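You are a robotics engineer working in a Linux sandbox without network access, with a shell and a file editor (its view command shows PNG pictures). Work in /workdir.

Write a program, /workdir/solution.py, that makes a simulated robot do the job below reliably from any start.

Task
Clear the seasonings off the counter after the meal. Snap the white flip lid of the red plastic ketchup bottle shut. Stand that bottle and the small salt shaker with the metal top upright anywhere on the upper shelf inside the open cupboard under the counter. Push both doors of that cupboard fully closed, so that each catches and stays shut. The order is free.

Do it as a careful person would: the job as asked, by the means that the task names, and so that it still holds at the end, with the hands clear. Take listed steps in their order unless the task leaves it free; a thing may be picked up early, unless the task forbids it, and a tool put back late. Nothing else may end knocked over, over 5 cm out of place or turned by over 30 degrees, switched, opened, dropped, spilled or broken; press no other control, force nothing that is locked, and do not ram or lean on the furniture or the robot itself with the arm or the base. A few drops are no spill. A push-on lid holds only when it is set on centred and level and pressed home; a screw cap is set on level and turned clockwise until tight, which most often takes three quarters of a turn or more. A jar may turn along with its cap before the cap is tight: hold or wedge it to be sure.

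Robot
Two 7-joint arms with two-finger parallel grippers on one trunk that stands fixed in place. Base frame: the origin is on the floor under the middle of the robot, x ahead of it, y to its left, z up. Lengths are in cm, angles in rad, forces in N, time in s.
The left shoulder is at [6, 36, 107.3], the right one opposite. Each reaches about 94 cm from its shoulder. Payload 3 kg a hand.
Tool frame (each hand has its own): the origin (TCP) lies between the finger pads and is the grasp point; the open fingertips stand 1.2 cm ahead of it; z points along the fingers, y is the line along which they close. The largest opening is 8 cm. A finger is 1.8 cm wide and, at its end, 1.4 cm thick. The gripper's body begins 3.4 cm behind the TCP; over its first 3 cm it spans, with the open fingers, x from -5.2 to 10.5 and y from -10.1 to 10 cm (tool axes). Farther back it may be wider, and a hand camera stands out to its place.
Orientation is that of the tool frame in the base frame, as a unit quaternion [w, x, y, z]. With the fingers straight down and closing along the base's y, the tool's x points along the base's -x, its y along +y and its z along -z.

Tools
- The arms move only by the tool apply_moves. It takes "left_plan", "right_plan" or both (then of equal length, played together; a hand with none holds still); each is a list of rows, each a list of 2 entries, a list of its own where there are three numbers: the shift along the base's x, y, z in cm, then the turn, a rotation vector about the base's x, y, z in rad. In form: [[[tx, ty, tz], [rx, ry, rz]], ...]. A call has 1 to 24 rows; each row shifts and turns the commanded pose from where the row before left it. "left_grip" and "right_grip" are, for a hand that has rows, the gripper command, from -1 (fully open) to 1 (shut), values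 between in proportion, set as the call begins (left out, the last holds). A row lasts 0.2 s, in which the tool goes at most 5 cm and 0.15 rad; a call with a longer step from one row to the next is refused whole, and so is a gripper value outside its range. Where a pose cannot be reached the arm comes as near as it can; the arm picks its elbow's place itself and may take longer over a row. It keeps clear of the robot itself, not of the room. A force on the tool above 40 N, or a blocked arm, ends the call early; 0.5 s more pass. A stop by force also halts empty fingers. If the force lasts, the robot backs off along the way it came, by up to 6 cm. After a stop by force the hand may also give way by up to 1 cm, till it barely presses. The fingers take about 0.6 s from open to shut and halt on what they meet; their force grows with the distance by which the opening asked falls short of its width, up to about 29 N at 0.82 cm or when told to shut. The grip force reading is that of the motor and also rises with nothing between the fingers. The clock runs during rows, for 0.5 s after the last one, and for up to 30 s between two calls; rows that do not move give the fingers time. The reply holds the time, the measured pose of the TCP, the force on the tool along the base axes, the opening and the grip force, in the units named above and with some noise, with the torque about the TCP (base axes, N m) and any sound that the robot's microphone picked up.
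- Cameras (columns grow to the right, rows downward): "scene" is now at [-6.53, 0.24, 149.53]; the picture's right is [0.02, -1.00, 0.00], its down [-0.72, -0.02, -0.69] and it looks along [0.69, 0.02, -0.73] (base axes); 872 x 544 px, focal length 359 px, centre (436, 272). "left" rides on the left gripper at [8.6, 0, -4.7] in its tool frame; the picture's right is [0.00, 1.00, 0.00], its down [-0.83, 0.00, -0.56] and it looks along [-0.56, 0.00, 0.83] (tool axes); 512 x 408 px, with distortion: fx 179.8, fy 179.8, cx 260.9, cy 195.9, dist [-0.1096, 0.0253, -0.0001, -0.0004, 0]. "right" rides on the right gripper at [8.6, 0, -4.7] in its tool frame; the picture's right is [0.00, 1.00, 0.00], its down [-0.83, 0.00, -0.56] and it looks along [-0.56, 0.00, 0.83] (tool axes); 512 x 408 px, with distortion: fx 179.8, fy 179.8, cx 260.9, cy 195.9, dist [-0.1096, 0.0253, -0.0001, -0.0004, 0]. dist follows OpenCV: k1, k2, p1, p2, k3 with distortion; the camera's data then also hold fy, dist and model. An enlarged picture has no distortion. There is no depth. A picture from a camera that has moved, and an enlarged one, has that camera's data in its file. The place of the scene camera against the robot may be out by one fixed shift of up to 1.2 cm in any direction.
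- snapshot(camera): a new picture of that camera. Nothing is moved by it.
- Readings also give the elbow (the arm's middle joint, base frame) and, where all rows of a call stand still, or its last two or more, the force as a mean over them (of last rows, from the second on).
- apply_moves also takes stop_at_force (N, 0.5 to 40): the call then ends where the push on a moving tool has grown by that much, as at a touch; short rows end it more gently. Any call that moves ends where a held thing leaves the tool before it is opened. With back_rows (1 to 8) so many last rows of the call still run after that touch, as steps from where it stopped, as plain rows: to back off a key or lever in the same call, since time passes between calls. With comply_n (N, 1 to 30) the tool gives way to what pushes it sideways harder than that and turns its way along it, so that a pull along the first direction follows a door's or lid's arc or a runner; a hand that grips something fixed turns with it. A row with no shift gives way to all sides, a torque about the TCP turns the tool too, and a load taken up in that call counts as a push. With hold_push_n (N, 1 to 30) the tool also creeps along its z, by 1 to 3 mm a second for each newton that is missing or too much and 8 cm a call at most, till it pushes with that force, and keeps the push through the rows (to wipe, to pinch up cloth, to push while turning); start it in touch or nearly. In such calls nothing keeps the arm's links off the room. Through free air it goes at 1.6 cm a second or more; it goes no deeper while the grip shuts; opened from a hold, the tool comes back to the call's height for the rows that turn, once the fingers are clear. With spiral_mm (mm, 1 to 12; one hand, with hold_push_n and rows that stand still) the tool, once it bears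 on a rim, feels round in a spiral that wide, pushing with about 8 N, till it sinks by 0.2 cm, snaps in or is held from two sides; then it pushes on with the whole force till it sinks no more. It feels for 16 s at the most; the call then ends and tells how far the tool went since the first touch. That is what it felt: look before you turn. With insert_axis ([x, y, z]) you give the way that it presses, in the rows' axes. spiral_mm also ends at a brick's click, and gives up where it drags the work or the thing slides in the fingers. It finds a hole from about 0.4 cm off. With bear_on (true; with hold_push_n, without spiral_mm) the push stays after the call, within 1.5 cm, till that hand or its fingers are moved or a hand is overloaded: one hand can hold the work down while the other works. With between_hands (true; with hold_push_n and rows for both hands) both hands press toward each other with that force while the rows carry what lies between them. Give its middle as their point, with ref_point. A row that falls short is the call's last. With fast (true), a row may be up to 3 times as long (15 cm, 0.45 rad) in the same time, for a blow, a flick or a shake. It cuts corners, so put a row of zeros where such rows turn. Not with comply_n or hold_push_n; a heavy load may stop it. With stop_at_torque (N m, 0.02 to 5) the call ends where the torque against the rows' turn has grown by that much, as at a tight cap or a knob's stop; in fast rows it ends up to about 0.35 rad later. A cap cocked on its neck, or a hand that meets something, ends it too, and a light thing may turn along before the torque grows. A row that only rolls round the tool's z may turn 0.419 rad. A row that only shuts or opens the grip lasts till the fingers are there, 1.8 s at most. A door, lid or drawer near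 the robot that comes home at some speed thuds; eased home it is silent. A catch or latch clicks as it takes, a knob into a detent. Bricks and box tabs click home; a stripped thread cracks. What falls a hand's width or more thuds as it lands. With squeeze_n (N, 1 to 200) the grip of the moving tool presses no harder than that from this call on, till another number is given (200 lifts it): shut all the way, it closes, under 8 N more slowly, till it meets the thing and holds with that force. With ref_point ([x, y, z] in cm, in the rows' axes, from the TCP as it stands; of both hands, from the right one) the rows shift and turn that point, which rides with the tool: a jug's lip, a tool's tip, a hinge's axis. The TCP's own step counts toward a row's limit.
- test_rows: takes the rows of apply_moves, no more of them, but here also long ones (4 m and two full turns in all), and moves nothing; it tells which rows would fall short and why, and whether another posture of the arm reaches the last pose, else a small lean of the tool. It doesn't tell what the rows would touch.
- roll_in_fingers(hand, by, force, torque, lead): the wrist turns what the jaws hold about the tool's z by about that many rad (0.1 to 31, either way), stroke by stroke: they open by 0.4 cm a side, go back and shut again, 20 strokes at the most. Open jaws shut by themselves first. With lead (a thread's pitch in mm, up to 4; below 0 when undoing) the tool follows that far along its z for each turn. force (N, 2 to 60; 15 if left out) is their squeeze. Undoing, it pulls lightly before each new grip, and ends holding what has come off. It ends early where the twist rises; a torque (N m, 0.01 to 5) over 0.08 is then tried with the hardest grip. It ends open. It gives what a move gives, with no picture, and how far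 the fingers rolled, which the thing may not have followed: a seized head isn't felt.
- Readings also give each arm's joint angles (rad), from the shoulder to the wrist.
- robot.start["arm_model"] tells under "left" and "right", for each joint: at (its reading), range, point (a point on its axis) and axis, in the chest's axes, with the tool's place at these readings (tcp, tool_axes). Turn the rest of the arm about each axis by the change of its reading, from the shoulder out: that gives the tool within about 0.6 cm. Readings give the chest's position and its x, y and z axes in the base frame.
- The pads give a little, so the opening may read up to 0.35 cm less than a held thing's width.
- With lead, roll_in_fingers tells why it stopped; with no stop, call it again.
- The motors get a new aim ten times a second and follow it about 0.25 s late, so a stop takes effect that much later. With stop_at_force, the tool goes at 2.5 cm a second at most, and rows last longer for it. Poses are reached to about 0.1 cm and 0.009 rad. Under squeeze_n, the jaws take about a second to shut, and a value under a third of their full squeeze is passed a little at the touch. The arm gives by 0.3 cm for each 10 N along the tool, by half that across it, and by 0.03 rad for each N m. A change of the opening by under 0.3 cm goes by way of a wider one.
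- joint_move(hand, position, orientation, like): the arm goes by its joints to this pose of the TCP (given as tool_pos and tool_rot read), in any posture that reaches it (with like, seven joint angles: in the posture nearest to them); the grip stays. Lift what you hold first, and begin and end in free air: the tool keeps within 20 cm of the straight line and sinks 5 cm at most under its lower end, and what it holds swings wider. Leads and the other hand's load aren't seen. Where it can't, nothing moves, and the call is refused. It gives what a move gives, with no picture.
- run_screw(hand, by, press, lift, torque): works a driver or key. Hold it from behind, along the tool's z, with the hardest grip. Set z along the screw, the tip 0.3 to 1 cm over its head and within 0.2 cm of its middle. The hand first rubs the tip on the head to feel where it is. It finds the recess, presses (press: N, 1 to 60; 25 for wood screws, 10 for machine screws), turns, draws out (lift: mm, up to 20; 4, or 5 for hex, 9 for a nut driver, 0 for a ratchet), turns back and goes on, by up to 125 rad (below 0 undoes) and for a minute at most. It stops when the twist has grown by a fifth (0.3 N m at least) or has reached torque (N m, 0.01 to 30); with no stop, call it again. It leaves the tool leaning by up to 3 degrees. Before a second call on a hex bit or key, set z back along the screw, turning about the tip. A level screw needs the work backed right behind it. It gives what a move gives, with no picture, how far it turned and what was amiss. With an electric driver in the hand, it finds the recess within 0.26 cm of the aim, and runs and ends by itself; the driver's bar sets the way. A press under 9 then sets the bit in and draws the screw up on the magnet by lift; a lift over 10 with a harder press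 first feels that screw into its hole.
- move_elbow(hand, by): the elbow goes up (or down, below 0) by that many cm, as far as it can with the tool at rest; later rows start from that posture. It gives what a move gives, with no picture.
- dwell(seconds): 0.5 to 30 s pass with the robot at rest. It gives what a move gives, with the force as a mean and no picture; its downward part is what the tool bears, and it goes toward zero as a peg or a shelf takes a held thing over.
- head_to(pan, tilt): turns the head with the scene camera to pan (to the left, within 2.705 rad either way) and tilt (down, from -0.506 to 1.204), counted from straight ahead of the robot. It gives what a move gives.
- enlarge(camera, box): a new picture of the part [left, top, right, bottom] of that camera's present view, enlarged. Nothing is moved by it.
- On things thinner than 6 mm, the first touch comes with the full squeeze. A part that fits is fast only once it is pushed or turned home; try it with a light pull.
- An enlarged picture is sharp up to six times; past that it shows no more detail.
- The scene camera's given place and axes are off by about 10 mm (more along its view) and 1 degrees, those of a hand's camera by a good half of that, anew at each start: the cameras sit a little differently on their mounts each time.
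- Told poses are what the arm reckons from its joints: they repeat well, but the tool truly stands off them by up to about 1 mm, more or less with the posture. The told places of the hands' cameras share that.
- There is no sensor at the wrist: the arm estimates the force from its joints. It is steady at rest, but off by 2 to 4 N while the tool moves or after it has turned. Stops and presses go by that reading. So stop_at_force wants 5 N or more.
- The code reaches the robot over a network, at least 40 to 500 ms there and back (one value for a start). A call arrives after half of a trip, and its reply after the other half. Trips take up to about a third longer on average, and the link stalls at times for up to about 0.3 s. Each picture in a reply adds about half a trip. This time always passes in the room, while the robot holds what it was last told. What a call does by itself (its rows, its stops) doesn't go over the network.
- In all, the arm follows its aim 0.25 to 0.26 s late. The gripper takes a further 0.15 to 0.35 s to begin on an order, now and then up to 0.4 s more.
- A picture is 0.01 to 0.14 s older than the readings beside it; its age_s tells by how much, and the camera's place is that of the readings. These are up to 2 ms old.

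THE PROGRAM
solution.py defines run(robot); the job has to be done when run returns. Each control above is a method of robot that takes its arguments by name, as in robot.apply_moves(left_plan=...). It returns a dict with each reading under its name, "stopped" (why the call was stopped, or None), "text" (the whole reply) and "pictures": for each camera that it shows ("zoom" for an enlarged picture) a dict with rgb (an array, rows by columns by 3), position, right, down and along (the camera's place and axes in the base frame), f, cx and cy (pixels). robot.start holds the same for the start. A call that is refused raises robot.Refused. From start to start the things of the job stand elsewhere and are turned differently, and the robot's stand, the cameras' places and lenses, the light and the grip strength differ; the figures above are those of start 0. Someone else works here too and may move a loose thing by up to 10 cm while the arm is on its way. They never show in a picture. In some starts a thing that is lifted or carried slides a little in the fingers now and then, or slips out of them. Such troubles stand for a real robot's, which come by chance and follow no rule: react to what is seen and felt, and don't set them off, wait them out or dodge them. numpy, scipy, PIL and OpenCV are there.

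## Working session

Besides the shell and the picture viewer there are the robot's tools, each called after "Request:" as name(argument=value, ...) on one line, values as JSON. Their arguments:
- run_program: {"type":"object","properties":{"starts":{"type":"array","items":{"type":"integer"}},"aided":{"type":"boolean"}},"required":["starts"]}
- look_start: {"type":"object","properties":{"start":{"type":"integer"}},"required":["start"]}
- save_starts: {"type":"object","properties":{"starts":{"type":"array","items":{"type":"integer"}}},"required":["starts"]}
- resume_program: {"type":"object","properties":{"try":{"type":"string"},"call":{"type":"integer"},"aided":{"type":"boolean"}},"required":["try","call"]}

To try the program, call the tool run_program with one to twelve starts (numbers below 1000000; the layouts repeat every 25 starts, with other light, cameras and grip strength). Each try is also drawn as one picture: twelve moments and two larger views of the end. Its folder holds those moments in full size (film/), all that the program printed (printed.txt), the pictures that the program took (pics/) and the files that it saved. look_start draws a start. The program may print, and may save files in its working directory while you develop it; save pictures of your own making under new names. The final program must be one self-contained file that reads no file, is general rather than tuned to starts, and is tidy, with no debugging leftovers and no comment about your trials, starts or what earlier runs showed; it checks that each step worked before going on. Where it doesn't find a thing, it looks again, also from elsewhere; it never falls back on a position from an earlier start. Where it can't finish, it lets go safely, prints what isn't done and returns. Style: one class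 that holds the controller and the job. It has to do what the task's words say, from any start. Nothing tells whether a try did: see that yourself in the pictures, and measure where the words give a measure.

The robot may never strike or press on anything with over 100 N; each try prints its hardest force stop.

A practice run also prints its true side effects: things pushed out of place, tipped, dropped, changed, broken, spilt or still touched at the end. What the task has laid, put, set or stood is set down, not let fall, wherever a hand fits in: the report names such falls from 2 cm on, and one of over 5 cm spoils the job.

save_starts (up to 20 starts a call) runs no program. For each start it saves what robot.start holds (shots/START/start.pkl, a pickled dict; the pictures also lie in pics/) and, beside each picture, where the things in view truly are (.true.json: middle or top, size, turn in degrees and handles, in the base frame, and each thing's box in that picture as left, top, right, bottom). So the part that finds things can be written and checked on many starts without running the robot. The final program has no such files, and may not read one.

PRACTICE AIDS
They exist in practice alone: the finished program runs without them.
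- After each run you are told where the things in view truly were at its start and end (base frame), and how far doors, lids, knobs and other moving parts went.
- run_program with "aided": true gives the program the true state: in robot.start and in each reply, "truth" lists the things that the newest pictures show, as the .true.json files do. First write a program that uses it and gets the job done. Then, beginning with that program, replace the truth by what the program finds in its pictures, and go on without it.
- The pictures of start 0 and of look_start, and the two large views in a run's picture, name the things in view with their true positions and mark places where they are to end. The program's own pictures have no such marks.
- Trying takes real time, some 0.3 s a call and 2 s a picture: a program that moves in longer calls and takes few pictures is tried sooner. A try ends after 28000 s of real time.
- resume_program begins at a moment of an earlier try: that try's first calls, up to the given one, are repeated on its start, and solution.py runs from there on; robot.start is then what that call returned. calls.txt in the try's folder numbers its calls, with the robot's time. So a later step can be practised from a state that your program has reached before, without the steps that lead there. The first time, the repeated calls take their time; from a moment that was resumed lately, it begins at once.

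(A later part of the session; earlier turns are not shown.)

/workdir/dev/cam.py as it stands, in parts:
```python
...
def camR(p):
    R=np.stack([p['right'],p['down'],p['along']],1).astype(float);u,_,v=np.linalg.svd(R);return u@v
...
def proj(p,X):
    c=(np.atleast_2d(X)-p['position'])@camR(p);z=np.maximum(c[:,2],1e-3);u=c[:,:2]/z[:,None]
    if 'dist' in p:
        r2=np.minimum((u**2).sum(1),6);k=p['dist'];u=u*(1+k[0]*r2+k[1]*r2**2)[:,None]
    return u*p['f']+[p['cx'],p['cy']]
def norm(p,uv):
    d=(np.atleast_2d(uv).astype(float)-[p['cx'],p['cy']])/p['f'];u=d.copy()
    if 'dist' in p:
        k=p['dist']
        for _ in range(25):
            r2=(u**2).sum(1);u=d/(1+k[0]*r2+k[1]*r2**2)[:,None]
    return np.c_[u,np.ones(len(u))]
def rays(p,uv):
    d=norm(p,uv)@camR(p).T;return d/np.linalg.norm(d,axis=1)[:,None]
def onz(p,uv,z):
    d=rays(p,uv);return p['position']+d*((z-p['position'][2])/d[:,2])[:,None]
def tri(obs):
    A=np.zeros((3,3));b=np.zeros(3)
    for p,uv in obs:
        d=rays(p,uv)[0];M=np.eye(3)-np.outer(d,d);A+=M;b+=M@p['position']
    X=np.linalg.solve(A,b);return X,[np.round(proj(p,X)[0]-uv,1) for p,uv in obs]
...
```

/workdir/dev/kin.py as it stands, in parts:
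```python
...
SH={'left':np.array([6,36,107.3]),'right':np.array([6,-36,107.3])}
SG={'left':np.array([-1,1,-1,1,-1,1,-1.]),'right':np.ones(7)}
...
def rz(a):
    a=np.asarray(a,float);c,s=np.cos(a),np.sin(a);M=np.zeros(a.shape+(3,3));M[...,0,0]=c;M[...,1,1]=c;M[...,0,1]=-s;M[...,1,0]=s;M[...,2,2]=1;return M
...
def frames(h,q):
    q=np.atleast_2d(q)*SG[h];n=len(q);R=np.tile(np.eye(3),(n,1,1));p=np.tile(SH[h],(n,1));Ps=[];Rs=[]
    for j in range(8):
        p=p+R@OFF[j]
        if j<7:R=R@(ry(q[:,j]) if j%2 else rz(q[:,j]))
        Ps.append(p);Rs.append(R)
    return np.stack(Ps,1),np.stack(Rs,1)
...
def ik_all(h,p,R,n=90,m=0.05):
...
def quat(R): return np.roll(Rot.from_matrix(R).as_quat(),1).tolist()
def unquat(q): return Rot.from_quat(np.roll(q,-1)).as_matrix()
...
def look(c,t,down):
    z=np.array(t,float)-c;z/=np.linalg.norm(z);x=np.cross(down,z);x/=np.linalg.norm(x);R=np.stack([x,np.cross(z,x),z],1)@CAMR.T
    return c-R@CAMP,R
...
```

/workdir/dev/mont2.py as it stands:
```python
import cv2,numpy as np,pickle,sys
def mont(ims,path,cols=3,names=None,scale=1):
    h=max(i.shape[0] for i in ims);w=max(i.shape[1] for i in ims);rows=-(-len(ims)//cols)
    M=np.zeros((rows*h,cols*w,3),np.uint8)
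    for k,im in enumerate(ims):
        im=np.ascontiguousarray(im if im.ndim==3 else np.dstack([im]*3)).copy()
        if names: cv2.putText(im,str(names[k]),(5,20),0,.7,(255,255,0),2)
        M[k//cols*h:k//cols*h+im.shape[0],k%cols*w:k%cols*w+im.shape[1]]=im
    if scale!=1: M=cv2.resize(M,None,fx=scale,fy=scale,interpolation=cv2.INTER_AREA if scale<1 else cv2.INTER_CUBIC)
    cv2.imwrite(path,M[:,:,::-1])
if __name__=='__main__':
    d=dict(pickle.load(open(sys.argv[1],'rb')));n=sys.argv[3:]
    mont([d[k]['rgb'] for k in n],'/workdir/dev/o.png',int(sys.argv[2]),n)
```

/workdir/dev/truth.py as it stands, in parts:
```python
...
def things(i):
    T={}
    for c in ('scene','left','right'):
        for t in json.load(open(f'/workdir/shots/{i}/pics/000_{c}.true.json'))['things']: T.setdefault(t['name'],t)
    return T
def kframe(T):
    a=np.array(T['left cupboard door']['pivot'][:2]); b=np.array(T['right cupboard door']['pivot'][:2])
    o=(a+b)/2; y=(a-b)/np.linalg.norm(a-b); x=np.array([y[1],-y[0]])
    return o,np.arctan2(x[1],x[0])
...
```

View /workdir/dev/o.png

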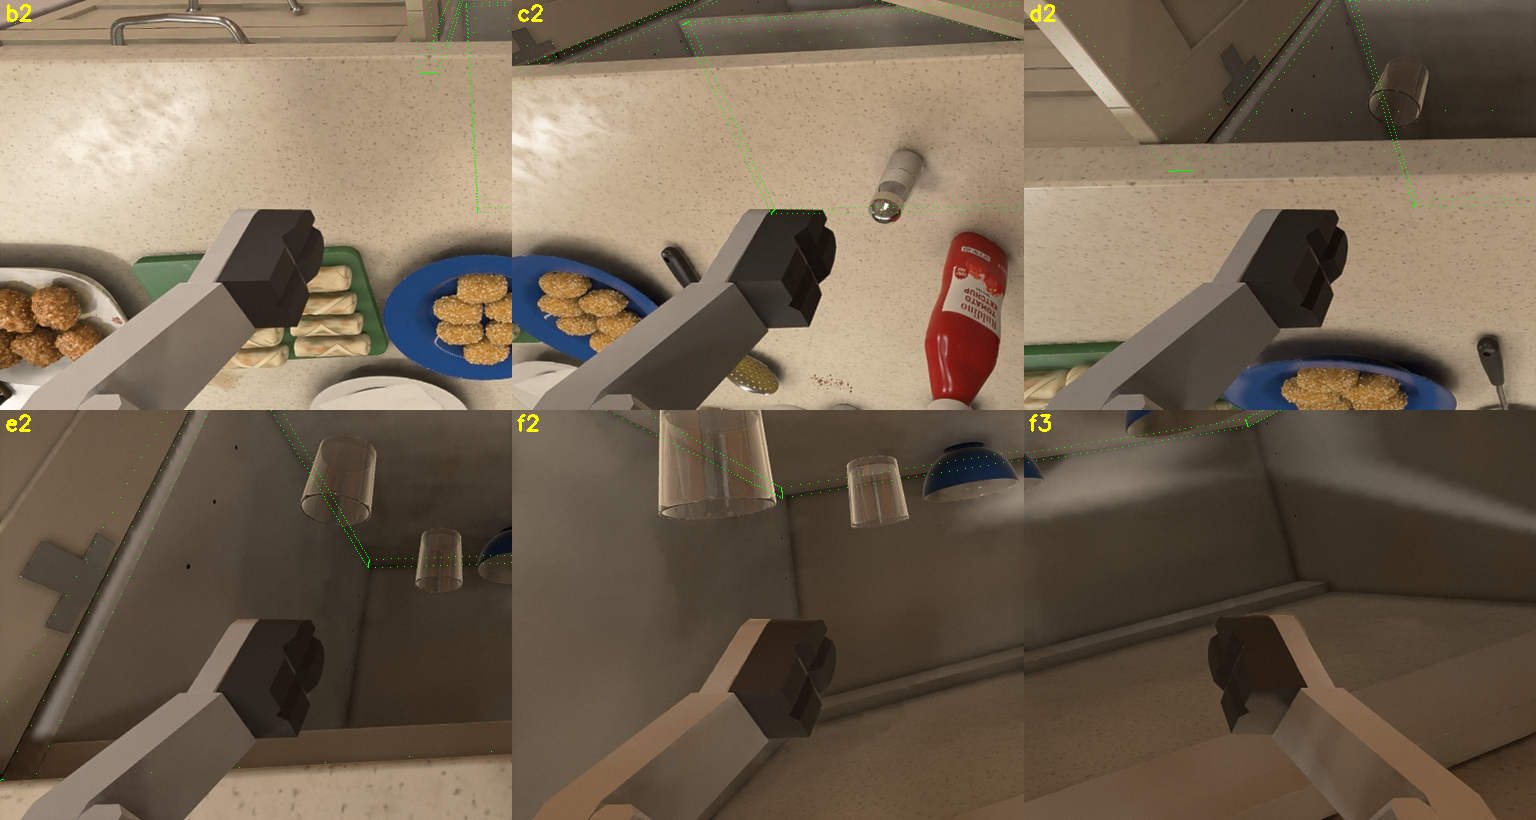

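```bash
cd /workdir; cat > dev/t3.py <<'E'
import pickle,sys; sys.path.insert(0,'dev')
from cam import *
from mont2 import mont
from truth import *
np.set_printoptions(precision=1,suppress=True,linewidth=200)
D=pickle.load(open('dev/surveyK.pkl','rb'))
p=D['e2'];d=rays(p,[[340,727-410],[340,763-410]]);print('rail',p['position']+d*((2-p['position'][0])/d[:,0])[:,None])
def T(n,*o):
    X,e=tri([(D[k],np.array([u,v],float)) for k,u,v in o]);print(n,X,e)
T('glass top',('d2',1396-1024,106),('e2',336,508-410),('f2',718-512,508-410))
T('glass2 top',('e2',438,584-410),('f2',880-512,522-410))
T('bowl top',('d3',158,93),('e',841-512,601-408),('f',1346-1024,577-408))
T('bowl2 top',('e',776-512,641-408),('f',1262-1024,609-408))
T('plate top',('d3',288,82),('e',901-512,598-408),('f',1405-1024,559-408))
def cortho(p,x0,y0,w,h,res,z):
    v,u=np.mgrid[0:h,0:w];X=np.c_[x0+(h-1-v.ravel())*res,y0+(w-1-u.ravel())*res,np.full(u.size,z)]
    return cv2.remap(p['rgb'],proj(p,X).astype(np.float32).reshape(h,w,2),None,cv2.INTER_LINEAR)
from kin import rz
ims=[]
for i in (13,21,10,4,17,0):
    T_=things(i);o,th=kframe(T_);p=dict(pickle.load(open(f'shots/{i}/start.pkl','rb'))['pictures']['scene']);R=rz(-th)
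    p['position']=R@(p['position']-np.r_[o,0])
    for k in('right','down','along'):p[k]=R@p[k]
    im=cortho(p,-10,-80,760,300,.25,91.4)
    for X in range(0,61,20): cv2.line(im,(0,299-(X+10)*4),(759,299-(X+10)*4),(0,255,0),1)
    for Y in range(-60,101,20): cv2.line(im,(759-(Y+80)*4,0),(759-(Y+80)*4,299),(0,255,0) if Y else (255,0,255),1)
    ims.append(im)
mont(ims,'dev/o.png',2)
# platform from head cameras
S={i:pickle.load(open(f'shots/{i}/start.pkl','rb'))['pictures']['scene'] for i in range(24)}
def TS(n,*o):
    X,e=tri([(S[i],np.array([u-872*(i%2),v-544*(i%6//2)],float)) for i,u,v in o]);print(n,X,e)
TS('plat front right top',(1,1062,361),(2,288,975),(4,135,1485),(14,208,982),(19,1090,398),(23,1201,1519))
TS('plat front right bot',(1,1064,377),(4,136,1501),(14,208,996),(19,1090,412))
TS('plat back right top',(1,985,305),(2,117,971),(4,40,1437),(14,64,962),(19,958,378),(23,1055,1524))
TS('plat front left top',(1,1285,190),(4,358,1288),(14,336,772),(19,1213,201),(18,391,289))
TS('mast base',(1,1126,222),(4,187,1333),(16,180,1428),(18,176,320),(22,126,1515),(7,1029,495),(9,968,990))
TS('head',(5,938,1130),(10,55,1185),(14,108,570),(15,983,580),(16,135,1115))
E
python3 dev/t3.py
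```

```text
rail [[  2.  -27.6  85.6]
 [  2.  -27.3  87.4]]
glass top [ 17.  -36.8  61.4] [array([1.3, 0.3]), array([-1.4, -0.3]), array([-0.6,  0.3])]
glass2 top [ 43.6 -27.4  61.1] [array([ 0.4, -0. ]), array([-0.4,  0.1])]
bowl top [16.5  5.7 58.8] [array([ 0.9, -4.5]), array([-0. ,  3.3]), array([-0.9, -1.4])]
bowl2 top [ 42.9 -13.2  59. ] [array([-0.6,  0.1]), array([ 0.6, -0.2])]
plate top [17.6 28.5 56. ] [array([ 3. , -1.6]), array([-1.2, -0.1]), array([-0.5,  0.8])]
plat front right top [ 14.6 -46.4  68.6] [array([ 0. , 12.7]), array([-10.6,  -8.6]), array([5.6, 0.1]), array([-7.8,  1.8]), array([-3.2,  4.1]), array([  4.9, -10.8])]
plat front right bot [ 16.5 -48.4  67.7] [array([-2.9,  7.4]), array([ 4.6, -5.1]), array([-3.6, -2. ]), array([ 0.8, -0.4])]
plat back right top [-18.6 -48.2  74.2] [array([-5.8,  7.1]), array([-1.3,  1.7]), array([ 5.8, -9.6]), array([  0.9, -10.7]), array([ 3.1, -2.3]), array([ 4., 14.])]
plat front left top [18.7 46.2 75.9] [array([-6.5,  4.2]), array([ 0. , -0.7]), array([ 3.2, -2.2]), array([-2.4, -2.1]), array([6.6, 0.8])]
mast base [-15.5  -1.1  76.1] [array([-9.1,  4.6]), array([-1.8, -2.7]), array([ 5.1, -6.2]), array([4.4, 0.4]), array([7.2, 1.9]), array([12. ,  8.1]), array([  6.2, -14.1])]
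head [-13.4  -0.6 154.3] [array([-0.3, 12. ]), array([2.3, 0.4]), array([  7.9, -11.8]), array([-7.3, -7.9]), array([-4.1, 11.1])]
```

View /workdir/dev/o.png

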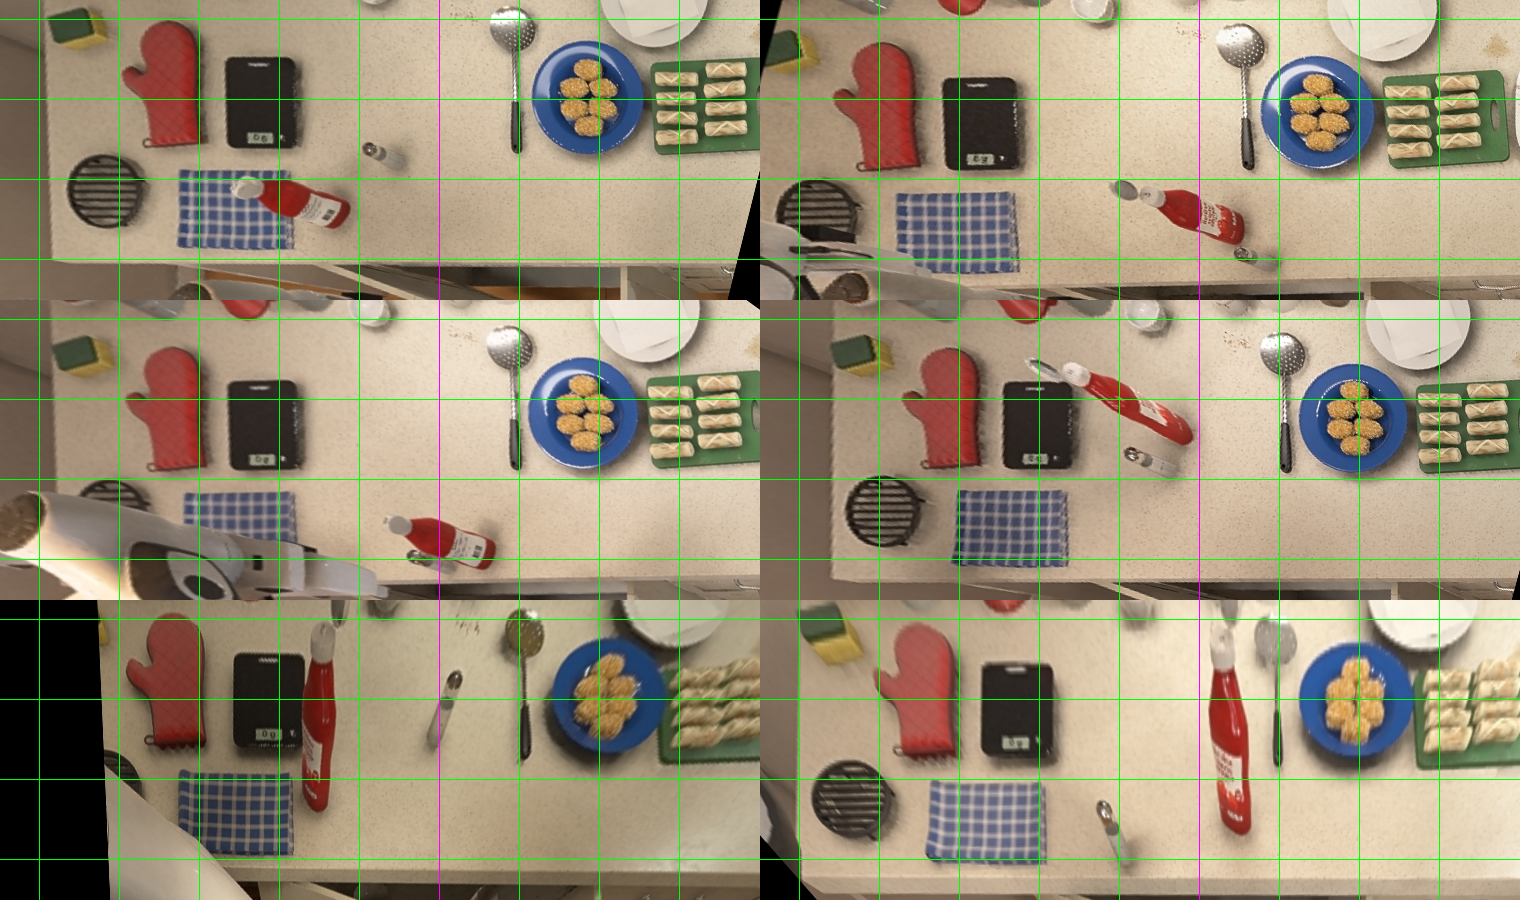

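```bash
cd /workdir; cat > solution.py <<'E'
import numpy as np, time, pickle, sys
sys.path.insert(0,'/workdir/dev')
from kin import *
from truth import kframe,things
def run(robot):
    o,th=kframe(things(10)); o=np.r_[o,0]; RK=rz(th)
    q={h:np.array(robot.start[h+'_joint angles']) for h in SH}; out=[]; last=[robot.start]
    def pose(h,p,R):
        Q=ik_all(h,p,R,200)
        if not len(Q): print('no ik',p); return False
        g=Q[np.argmin(((Q-q[h])**2).sum(1)+2*Q[:,2]**2)]
        try: r=robot.joint_move(hand=h,position=list(map(float,p)),orientation=quat(R),like=g.tolist())
        except robot.Refused as e: print('refused',e); return False
        q[h]=np.array(r[h+'_joint angles']); print(h,np.round(p,1),r['stopped'],r['clock'],g.round(2))
        last[0]=robot.dwell(seconds=0.5)
        return True
    def go(h,c,t,down=(1,0,1)): return pose(h,*look(np.array(c,float),np.array(t,float),np.array(down,float)))
    def shot(name,cam,box=None):
        r=robot.snapshot(camera=cam) if box is None else robot.enlarge(camera=cam,box=box)
        p=dict(list(r['pictures'].values())[0]);p['state']={k:v for k,v in last[0].items() if k!='pictures'};p['cam']=cam;out.append((name,p))
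    D=np.diag([-1.,1,-1])
    pose('right',np.array([40,-30,135.]),D)
    pose('left',np.array([45,20,125.]),D)
    go('right',(45,-25,135),(45,20,137),(0,0,1))
    B=[181,126,341,254]
    shot('side','right',B)
    pose('left',np.array([45,20,125.]),rz(np.pi/2)@D); shot('front','right',B)
    pose('left',np.array([45,20,125.]),rz(-np.pi/2)@D); shot('back','right',B)
    last[0]=robot.apply_moves(left_plan=[[[0,0,0],[0,0,0]]]*4,left_grip=1); shot('shut','right',[221,170,301,234]);shot('shutown','left')
    pose('left',np.array([45,20,125.]),D);shot('shutside','right',[221,170,301,234])
    last[0]=robot.apply_moves(left_plan=[[[0,0,0],[0,0,0]]]*4,left_grip=-1)
    shot('arm','right')
    pose('right',np.array([40,-30,135.]),D)
    go('right',(45,-25,125),(0,-10,74),(1,0,-1));shot('plat','right')
    pose('right',np.array([40,-30,135.]),D)
    # calibration, left over the counter
    for n,c,t,d in [('c0',(75,30,125),(85,25,91),(1,0,1)),('c1',(85,12,122),(85,28,91),(0,1,1)),('c2',(85,42,118),(85,28,91),(0,-1,1))]:
        if go('left',c,t,d): shot(n,'left',[130,40,390,248])
    pose('left',np.array([45,20,125.]),D)
    b=np.array([68.5,10.1,0]);a=np.radians(159)
    for n,az,z,zt,dist in [('b_edge',a,108,102,32),('b_face',a+np.pi/2,108,102,32),('lid_edge',a,114,111,18)]:
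        h='left' if n!='b_face' else 'right'
        if go(h,b+dist*np.array([np.cos(az),np.sin(az),0])+[0,0,z],b+[0,0,zt],(0,0,1)): shot(n,h,[171,124,351,268] if dist>20 else [211,156,311,236]); 
    s=np.array([65.6,19.3,95.8])
    if go('left',s+[-22,5,6],s,(0,0,1)): shot('salt','left',[201,148,321,244])
    pickle.dump(out,open('survey.pkl','wb'))
E
```

```text
(no output)
```

Request:
run_program(starts=[10], aided=true)

```text
start 10: the program ran to its end; ended at 66 s after 42 calls; force stops 0; side effects: none; picture: runs/005_start10/film.png
truly, at the start (base frame, cm): tomato ketchup bottle flip lid middle [67.5, 7.5, 113.0], turned to 100.0 degrees (shut 0.0, open 150.0); tomato ketchup bottle middle [68.5, 10.1, 101.2], turned 159.0 degrees; salt shaker middle [65.6, 19.3, 95.8], turned 73.0 degrees; left cupboard door middle [59.4, 45.5, 51.3], turned to 20.0 degrees (shut 0.0, open 108.0); right cupboard door middle [43.5, -23.0, 51.3], turned to 90.0 degrees (shut 0.0, open 108.0)
truly, at the end (base frame, cm): tomato ketchup bottle flip lid middle [67.5, 7.5, 113.0], turned to 100.0 degrees (shut 0.0, open 150.0); tomato ketchup bottle middle [68.5, 10.1, 101.2], turned 159.0 degrees; salt shaker middle [65.6, 19.3, 95.8], turned 73.0 degrees; left cupboard door middle [59.4, 45.5, 51.3], turned to 20.0 degrees (shut 0.0, open 108.0); right cupboard door middle [43.5, -23.0, 51.3], turned to 90.0 degrees (shut 0.0, open 108.0); raw chicken nugget middle [95.0, -17.0, 93.3], turned -89.0 degrees; raw chicken nugget middle [99.2, -13.6, 93.3], turned 94.0 degrees; raw chicken nugget middle [99.2, -20.5, 93.3], turned -93.0 degrees
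truly, parts that move: tomato ketchup bottle flip lid turns from 0 (shut) to 150 (open) degrees: 100 at the start, 100 to 100 on the way, 100 at the end; left cupboard door turns from 0 (shut) to 108 (open) degrees: 20 at the start, 20 to 20 on the way, 20 at the end; right cupboard door turns from 0 (shut) to 108 (open) degrees: 90 at the start, 90 to 90 on the way, 90 at the end
right [ 40. -30. 135.] None 2.4 [ 0.28 -0.56 -0.07  1.88 -0.04  1.81  0.22]
left [ 45.  20. 125.] None 5.6 [ 0.2  -0.43  0.15  2.05  0.06  1.52  0.33]
right [ 45.  -16.5 139.9] None 10.8 [ 0.49 -0.52 -0.29  2.01  0.85  1.41 -1.39]
left [ 45.  20. 125.] None 15.6 [ 0.15 -0.43  0.19  2.05  0.08  1.52  1.89]
left [ 45.  20. 125.] None 22.4 [ 0.53 -0.43 -0.11  2.05 -0.04  1.52 -1.14]
left [ 45.  20. 125.] None 30.7 [ 0.29 -0.42  0.08  2.05  0.03  1.52  0.36]
right [ 40. -30. 135.] None 38.2 [-0.   -0.56  0.11  1.88  0.06  1.81  0.1 ]
right [ 42.7 -23.2 115.6] None 41.9 [0.09 0.25 0.02 1.73 0.45 2.43 0.27]
right [ 40. -30. 135.] None 46.0 [ 0.07 -0.56  0.06  1.88  0.04  1.81  0.13]
no ik [ 81.71195038  28.44524488 118.0301053 ]
no ik [ 85.          19.98235696 116.31414467]
no ik [ 85.          34.00693932 112.3292016 ]
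left [ 45.  20. 125.] None 48.3 [ 0.29 -0.42  0.08  2.05  0.03  1.52  0.36]
left [ 47.4  18.2 110.8] None 52.6 [ 0.37 -0.57  0.02  2.86 -0.11  0.06  0.13]
right [ 60.4 -11.  110.8] None 57.6 [ 0.7  -0.05 -0.35  2.2   0.99  0.68 -1.56]
left [ 60.4  13.2 117. ] None 61.2 [ 0.38 -0.21  0.01  2.38 -0.09  0.16  0.1 ]
left [ 52.9  22.2 103.9] None 64.6 [ 0.1  -0.28  0.16  2.78 -0.17 -0.08  0.22]
```

```bash
cd /workdir; python3 dev/mont2.py runs/005_start10/survey.pkl 3 side front back shut shutside shutown plat b_edge b_face lid_edge salt arm
```

```text
(no output)
```

View /workdir/dev/o.png

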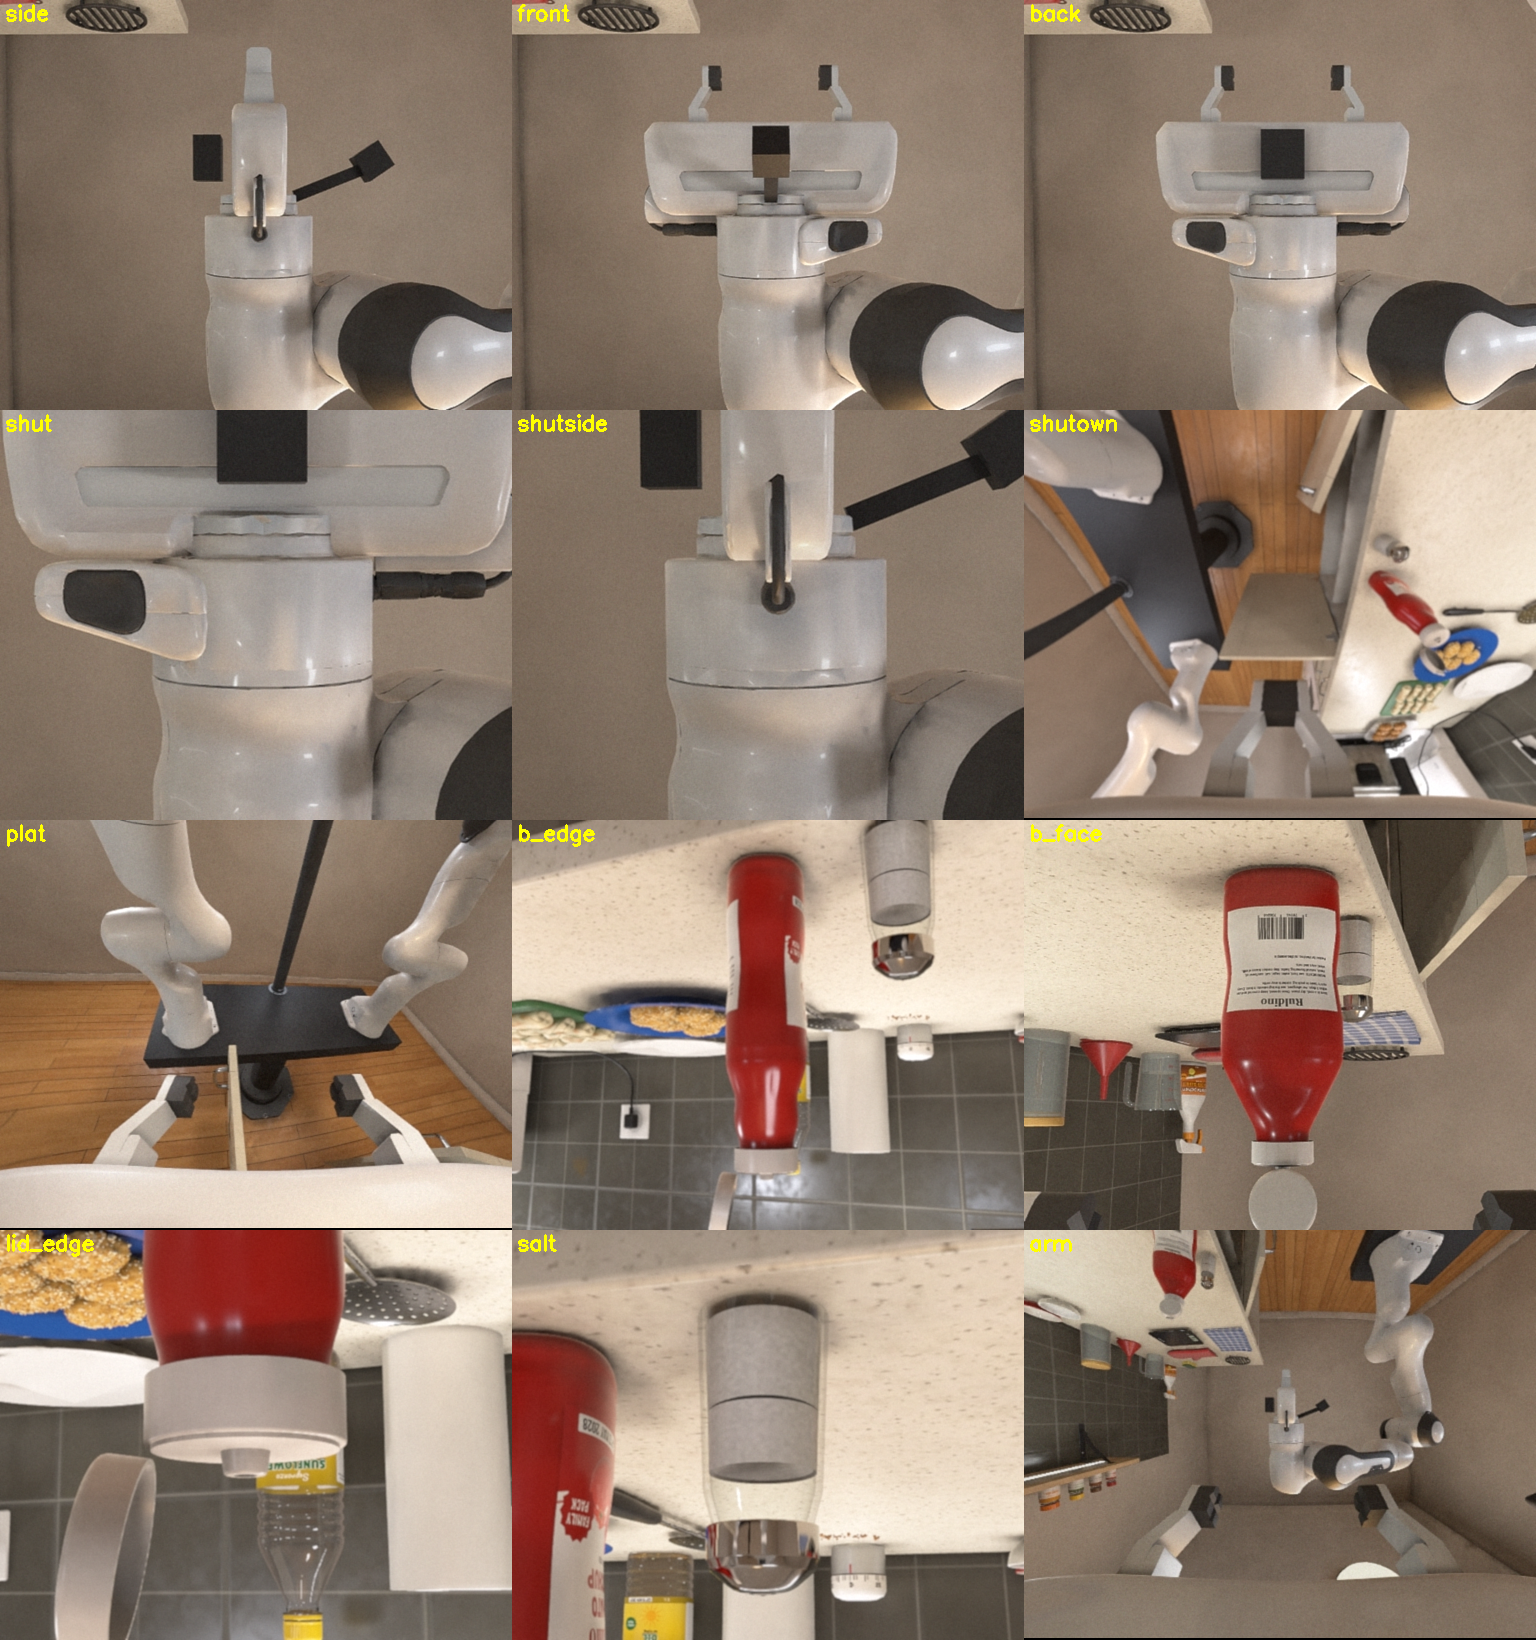

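```bash
cd /workdir; cat > dev/t4.py <<'E'
import pickle,sys; sys.path.insert(0,'dev')
from cam import *
from kin import *
from mont2 import mont
np.set_printoptions(precision=2,suppress=True,linewidth=200)
D=dict(pickle.load(open('runs/005_start10/survey.pkl','rb')))
pos={k:np.array((512*(i%3),410*(i//3))) for i,k in enumerate('side front back shut shutside shutown plat b_edge b_face lid_edge salt arm'.split())}
def onplane(k,uv,p0,n):
    p=D[k];d=rays(p,np.array(uv)-pos[k]);return p['position']+d*(((p0-p['position'])@n)/(d@n))[:,None]
def tool(k,uv,off=0):
    s=D[k]['state'];t=np.array(s['left_tool_pos']);R=unquat(s['left_tool_rot'])
    return (onplane(k,uv,t+[0,off,0],np.array([0,1.,0]))-t)@R
print('side cam',tool('side',[(378,141),(394,166),(370,182),(349,158),(295,193)]),'box',tool('side',[(193,135),(221,181)],-1.6),'body',tool('side',[(233,104),(287,104),(233,214)],-10),'l7',tool('side',[(205,216),(312,216),(207,276),(207,400)]),'finger',tool('side',[(246,47),(272,47),(244,100),(275,100)],-5.5))
print('front',tool('front',[(702,66),(722,66),(820,66),(838,66),(721,90),(690,110),(852,110),(645,123),(897,123),(645,215),(650,232),(882,222),(875,250),(820,265)]))
b=np.array([68.5,10.1,91.4]);a=np.radians(159);u=np.array([np.cos(a),np.sin(a),0]);v=np.array([-u[1],u[0],0]);RB=np.stack([u,v,[0,0,1]],1)
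for k,n,ax in(('b_edge',u,1),('b_face',v,0)):
    p=D[k];zs=np.arange(0,25,.05);xs=np.arange(-6,6,.05);X=b+xs[None,:,None]*RB[:,ax]+zs[::-1,None,None]*RB[:,2]
    im=cv2.remap(p['rgb'],proj(p,X.reshape(-1,3)).astype(np.float32).reshape(len(zs),len(xs),2),None,cv2.INTER_LINEAR)
    f=im.astype(float);red=(f[...,0]>1.8*f[...,1])&(f[...,0]>50);n_,lab=cv2.connectedComponents(red.astype(np.uint8));m=lab==lab[len(zs)-1-int(14/.05),120-20]
    print(k,[(z,round((np.ptp(np.nonzero(m[len(zs)-1-int(z/.05)])[0])+1)*.025,2)) for z in (0,.5,1,2,4,6,8,10,11,12,13,14,15,16,16.5,17,17.5,18,18.5) if m[len(zs)-1-int(z/.05)].any()])
print('lid',(onplane('lid_edge',[(145,1372),(346,1372),(147,1437),(346,1437),(245,1475),(128,1455),(100,1460),(155,1480),(57,1590),(110,1620)],b,u)-b)@RB)
print('lidface',(onplane('b_face',[(1252,1142),(1313,1142),(1252,1164),(1249,1203),(1317,1203),(1283,1167)],b,v)-b)@RB)
s=np.array([65.6,19.3,91.4]);n=np.array([22,-5,0.]);n/=np.linalg.norm(n);RS=np.stack([n,[-n[1],n[0],0],[0,0,1]],1)
print('salt',(onplane('salt',[(703,1320),(824,1320),(700,1470),(826,1470),(707,1535),(819,1535),(707,1560),(819,1560),(762,1594),(710,1460),(817,1460)],s,n)-s)@RS)
print('plat',onz(D['plat'],np.array([(144,1060),(401,1043),(165,988),(380,988),(277,990)])-pos['plat'],74))
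print(onplane('plat',[(146,1066),(270,1063),(270,1052)],np.array([17,0,0.]),np.array([1.,0,0])))
E
python3 dev/t4.py
```

```text
side cam [[ 9.79 -0.05 -5.59]
 [11.1  -0.06 -7.59]
 [ 9.18 -0.05 -8.88]
 [ 7.46 -0.04 -6.95]
 [ 3.12 -0.03 -9.77]] box [[-4.95 -1.59 -5.29]
 [-2.78 -1.61 -8.85]] body [[ -1.52 -10.    -4.3 ]
 [  1.85 -10.02  -4.3 ]
 [ -1.53 -10.02 -11.17]] l7 [[ -4.18  -0.01 -11.64]
 [  4.5   -0.04 -11.64]
 [ -4.04  -0.02 -16.53]
 [ -4.07  -0.04 -26.81]] finger [[-0.77 -5.5   0.42]
 [ 1.06 -5.5   0.42]
 [-0.91 -5.5  -3.27]
 [ 1.27 -5.51 -3.27]]
front [[  0.    -5.34   0.49]
 [  0.    -3.73   0.48]
 [  0.     4.13   0.46]
 [  0.     5.57   0.45]
 [ -0.    -3.83  -1.42]
 [ -0.    -6.34  -3.01]
 [ -0.     6.71  -3.05]
 [ -0.01  -9.98  -4.04]
 [ -0.01  10.34  -4.1 ]
 [ -0.02 -10.08 -11.46]
 [ -0.02  -9.69 -12.84]
 [ -0.02   9.18 -12.09]
 [ -0.02   8.63 -14.37]
 [ -0.02   4.15 -15.58]]
b_edge [(0, np.float64(2.3)), (0.5, np.float64(2.35)), (1, np.float64(2.38)), (2, np.float64(1.9)), (4, np.float64(2.1)), (6, np.float64(1.48)), (8, np.float64(1.55)), (10, np.float64(1.9)), (11, np.float64(2.45)), (12, np.float64(2.5)), (13, np.float64(2.55)), (14, np.float64(2.35)), (15, np.float64(2.05)), (16, np.float64(1.92)), (16.5, np.float64(2.0)), (17, np.float64(1.98)), (17.5, np.float64(1.7)), (18, np.float64(1.62)), (18.5, np.float64(1.62))]
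b_face [(0, np.float64(3.05)), (0.5, np.float64(3.75)), (1, np.float64(3.95)), (2, np.float64(3.95)), (4, np.float64(3.95)), (6, np.float64(3.8)), (8, np.float64(0.08)), (10, np.float64(3.9)), (11, np.float64(3.95)), (12, np.float64(3.98)), (13, np.float64(4.78)), (14, np.float64(3.65)), (15, np.float64(3.12)), (16, np.float64(2.62)), (16.5, np.float64(2.35)), (17, np.float64(2.08)), (17.5, np.float64(1.83)), (18, np.float64(1.65))]
lid [[-0.    2.28 18.37]
 [-0.   -1.83 18.39]
 [-0.    2.22 19.72]
 [ 0.   -1.81 19.73]
 [-0.    0.24 20.5 ]
 [-0.    2.59 20.09]
 [ 0.    3.15 20.19]
 [-0.    2.04 20.6 ]
 [ 0.    3.93 22.77]
 [ 0.    2.88 23.35]]
lidface [[-1.8  -0.   18.49]
 [ 2.08 -0.   18.49]
 [-1.79 -0.   19.84]
 [-1.95  0.   22.19]
 [ 2.28 -0.   22.19]
 [ 0.17 -0.   20.02]]
salt [[ 0.   -2.15  0.56]
 [ 0.    1.78  0.55]
 [ 0.   -2.11  5.55]
 [ 0.    1.77  5.53]
 [ 0.   -1.85  7.55]
 [-0.    1.52  7.53]
 [-0.   -1.83  8.29]
 [ 0.    1.51  8.28]
 [ 0.   -0.18  9.28]
 [ 0.   -1.81  5.23]
 [-0.    1.49  5.22]]
plat [[ 16.97 -48.21  74.  ]
 [ 16.81  48.4   74.  ]
 [-15.88 -48.1   74.  ]
 [-19.68  63.1   74.  ]
 [-15.31  -0.1   74.  ]]
[[ 17.   -48.86  70.17]
 [ 17.    -8.31  67.37]
 [ 17.    -9.87  75.31]]
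```

```bash
cd /workdir; cat > dev/col.py <<'E'
import numpy as np
from kin import *
ARM=np.array([(0,0,-3,0,6.6),(0,0,-7.5,0,5.8),(0,0,-1,-9,6.2),(0,0,0,-16,6.5),(0,0,0,-26,9),
 (1,0,3,0,6.6),(1,0,7.5,0,5.8),(1,0,3,7,6.2),(1,0,.5,13,6),(1,0,0,19,6),
 (2,1,.5,-8,6),(2,4.5,2.5,-3.5,6),(2,8.25,3,0,5.9),(2,8.25,6,0,5.4),
 (3,0,-3,0,5.9),(3,0,-6,0,5.4),(3,-4.5,-2.5,4.5,6),(3,-8.25,0,10,6),
 (4,0,0,-23.5,5.9),(4,0,2,-19,5.2),(4,0,5.5,-15,4.2),(4,0,7.7,-10.5,3.8),(4,0,8.3,-5.5,4.2),(4,0,8,0,5.1),(4,0,3.5,0,5.1),
 (5,0,-.5,0,5.1),(5,-4.4,0,-1,5),(5,-8.8,0,-3.8,4.9),(5,-8.8,0,1.5,4.8),(6,0,0,-3.9,5)])
BODY=np.array([(0,y,z,2.2) for y in(-8.1,-4.9,-1.6,1.6,4.9,8.1) for z in(-5.4,-8.6)]+[(-4,0,-5.4,1.9),(-4,0,-7.3,1.9),(9.1,0,-6.5,2.),(5.5,0,-7.9,1.3),(0,6.8,-12.6,2.5),(0,-7.4,-11.7,2.3)])
def fingers(gap): return np.array([(0,s*(gap/2+y),z,r) for s in(-1,1) for y,z,r in((.75,.25,1.),(1.4,-2.,1.25))])
def spheres(h,Q,gap=8):
    P,R=frames(h,Q);T=np.vstack([BODY,fingers(gap)]);S=np.vstack([ARM,np.c_[np.full(len(T),7),T]]);L=S[:,0].astype(int);c=S[:,1:4]*[1,SG[h][0],1]
    return P[:,L]+np.einsum('nsij,sj->nsi',R[:,L],c),S[:,4]
def boxdist(C,B):
    d=np.full(C.shape[:-1],1e3,np.float32);C=C.astype(np.float32);x,y,z=C[...,0],C[...,1],C[...,2]
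    for cx,cy,cz,hx,hy,hz,a in np.asarray(B,np.float32):
        c,s=np.cos(a),np.sin(a);u=abs(c*(x-cx)+s*(y-cy))-hx;v=abs(c*(y-cy)-s*(x-cx))-hy;w=abs(z-cz)-hz
        d=np.minimum(d,np.sqrt(np.maximum(u,0)**2+np.maximum(v,0)**2+np.maximum(w,0)**2)+np.minimum(np.maximum(np.maximum(u,v),w),0))
    return d
def mk(o,a,x,y,z):
    c=rz(a)@[np.mean(x),np.mean(y),0];return [o[0]+c[0],o[1]+c[1],np.mean(z),np.ptp(x)/2,np.ptp(y)/2,np.ptp(z)/2,a]
def door(o,th,s,ang):
    h=np.r_[o,0]+rz(th)@[0,s*45.55,0];a=th-s*ang
    return [mk(h,a,(0,1.9),(0,-s*45.4),(15,87.3)),mk(h,a,(-4.6,0),(-s*41.3,-s*43.9),(68,82.5))]
def kitchen(o,th):
    return [mk(o,th,*b) for b in [((-4.1,80),(-200,100),(88.1,91.4)),((2,12),(-45,45),(85.5,88.1)),((3.5,80),(-45,45),(0,52.3)),((1.9,80),(43.7,100),(0,88)),((1.9,80),(-200,-43.7),(0,88)),((-4.5,2),(-200,-50),(0,88)),((55,80),(-200,100),(91,200))]]
SELF=[mk((0,0),0,(-20,17),(-48.3,48.3),(70,74)),mk((0,0),0,(-18,-12),(-3,3),(74,145)),mk((0,0),0,(-22,-4),(-9,9),(143,162)),mk((0,0),0,(-8,8),(-8,8),(0,70))]
E
cat > dev/t5.py <<'E'
import pickle,sys; sys.path.insert(0,'dev')
from cam import *
from col import *
from mont2 import mont
D=dict(pickle.load(open('runs/005_start10/survey.pkl','rb')))
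ims=[]
def dr(p,s,hands,gap=8):
    im=p['rgb'].copy()
    for h in hands:
        C,r=spheres(h,np.array(s[h+'_joint angles']),gap);C=C[0];z=((C-p['position'])@camR(p))[:,2]
        m=np.zeros(im.shape[:2],np.uint8)
        for (u,v),rr,zz in zip(proj(p,C),r,z):
            if zz>5: cv2.circle(m,(int(u),int(v)),int(round(p['f']*rr/zz)),1,-1)
        im[(m>0)&(cv2.erode(m,np.ones((3,3)))==0)]=(0,255,0)
    return im
for i in (16,2,13,7):
    s=pickle.load(open(f'shots/{i}/start.pkl','rb'));ims.append(dr(s['pictures']['scene'],s,SH)[:,:512])
for k in('side','front'): ims.append(dr(D[k],D[k]['state'],['left']))
mont(ims,'dev/o.png',3)
E
python3 dev/t5.py
```

```text
(no output)
```

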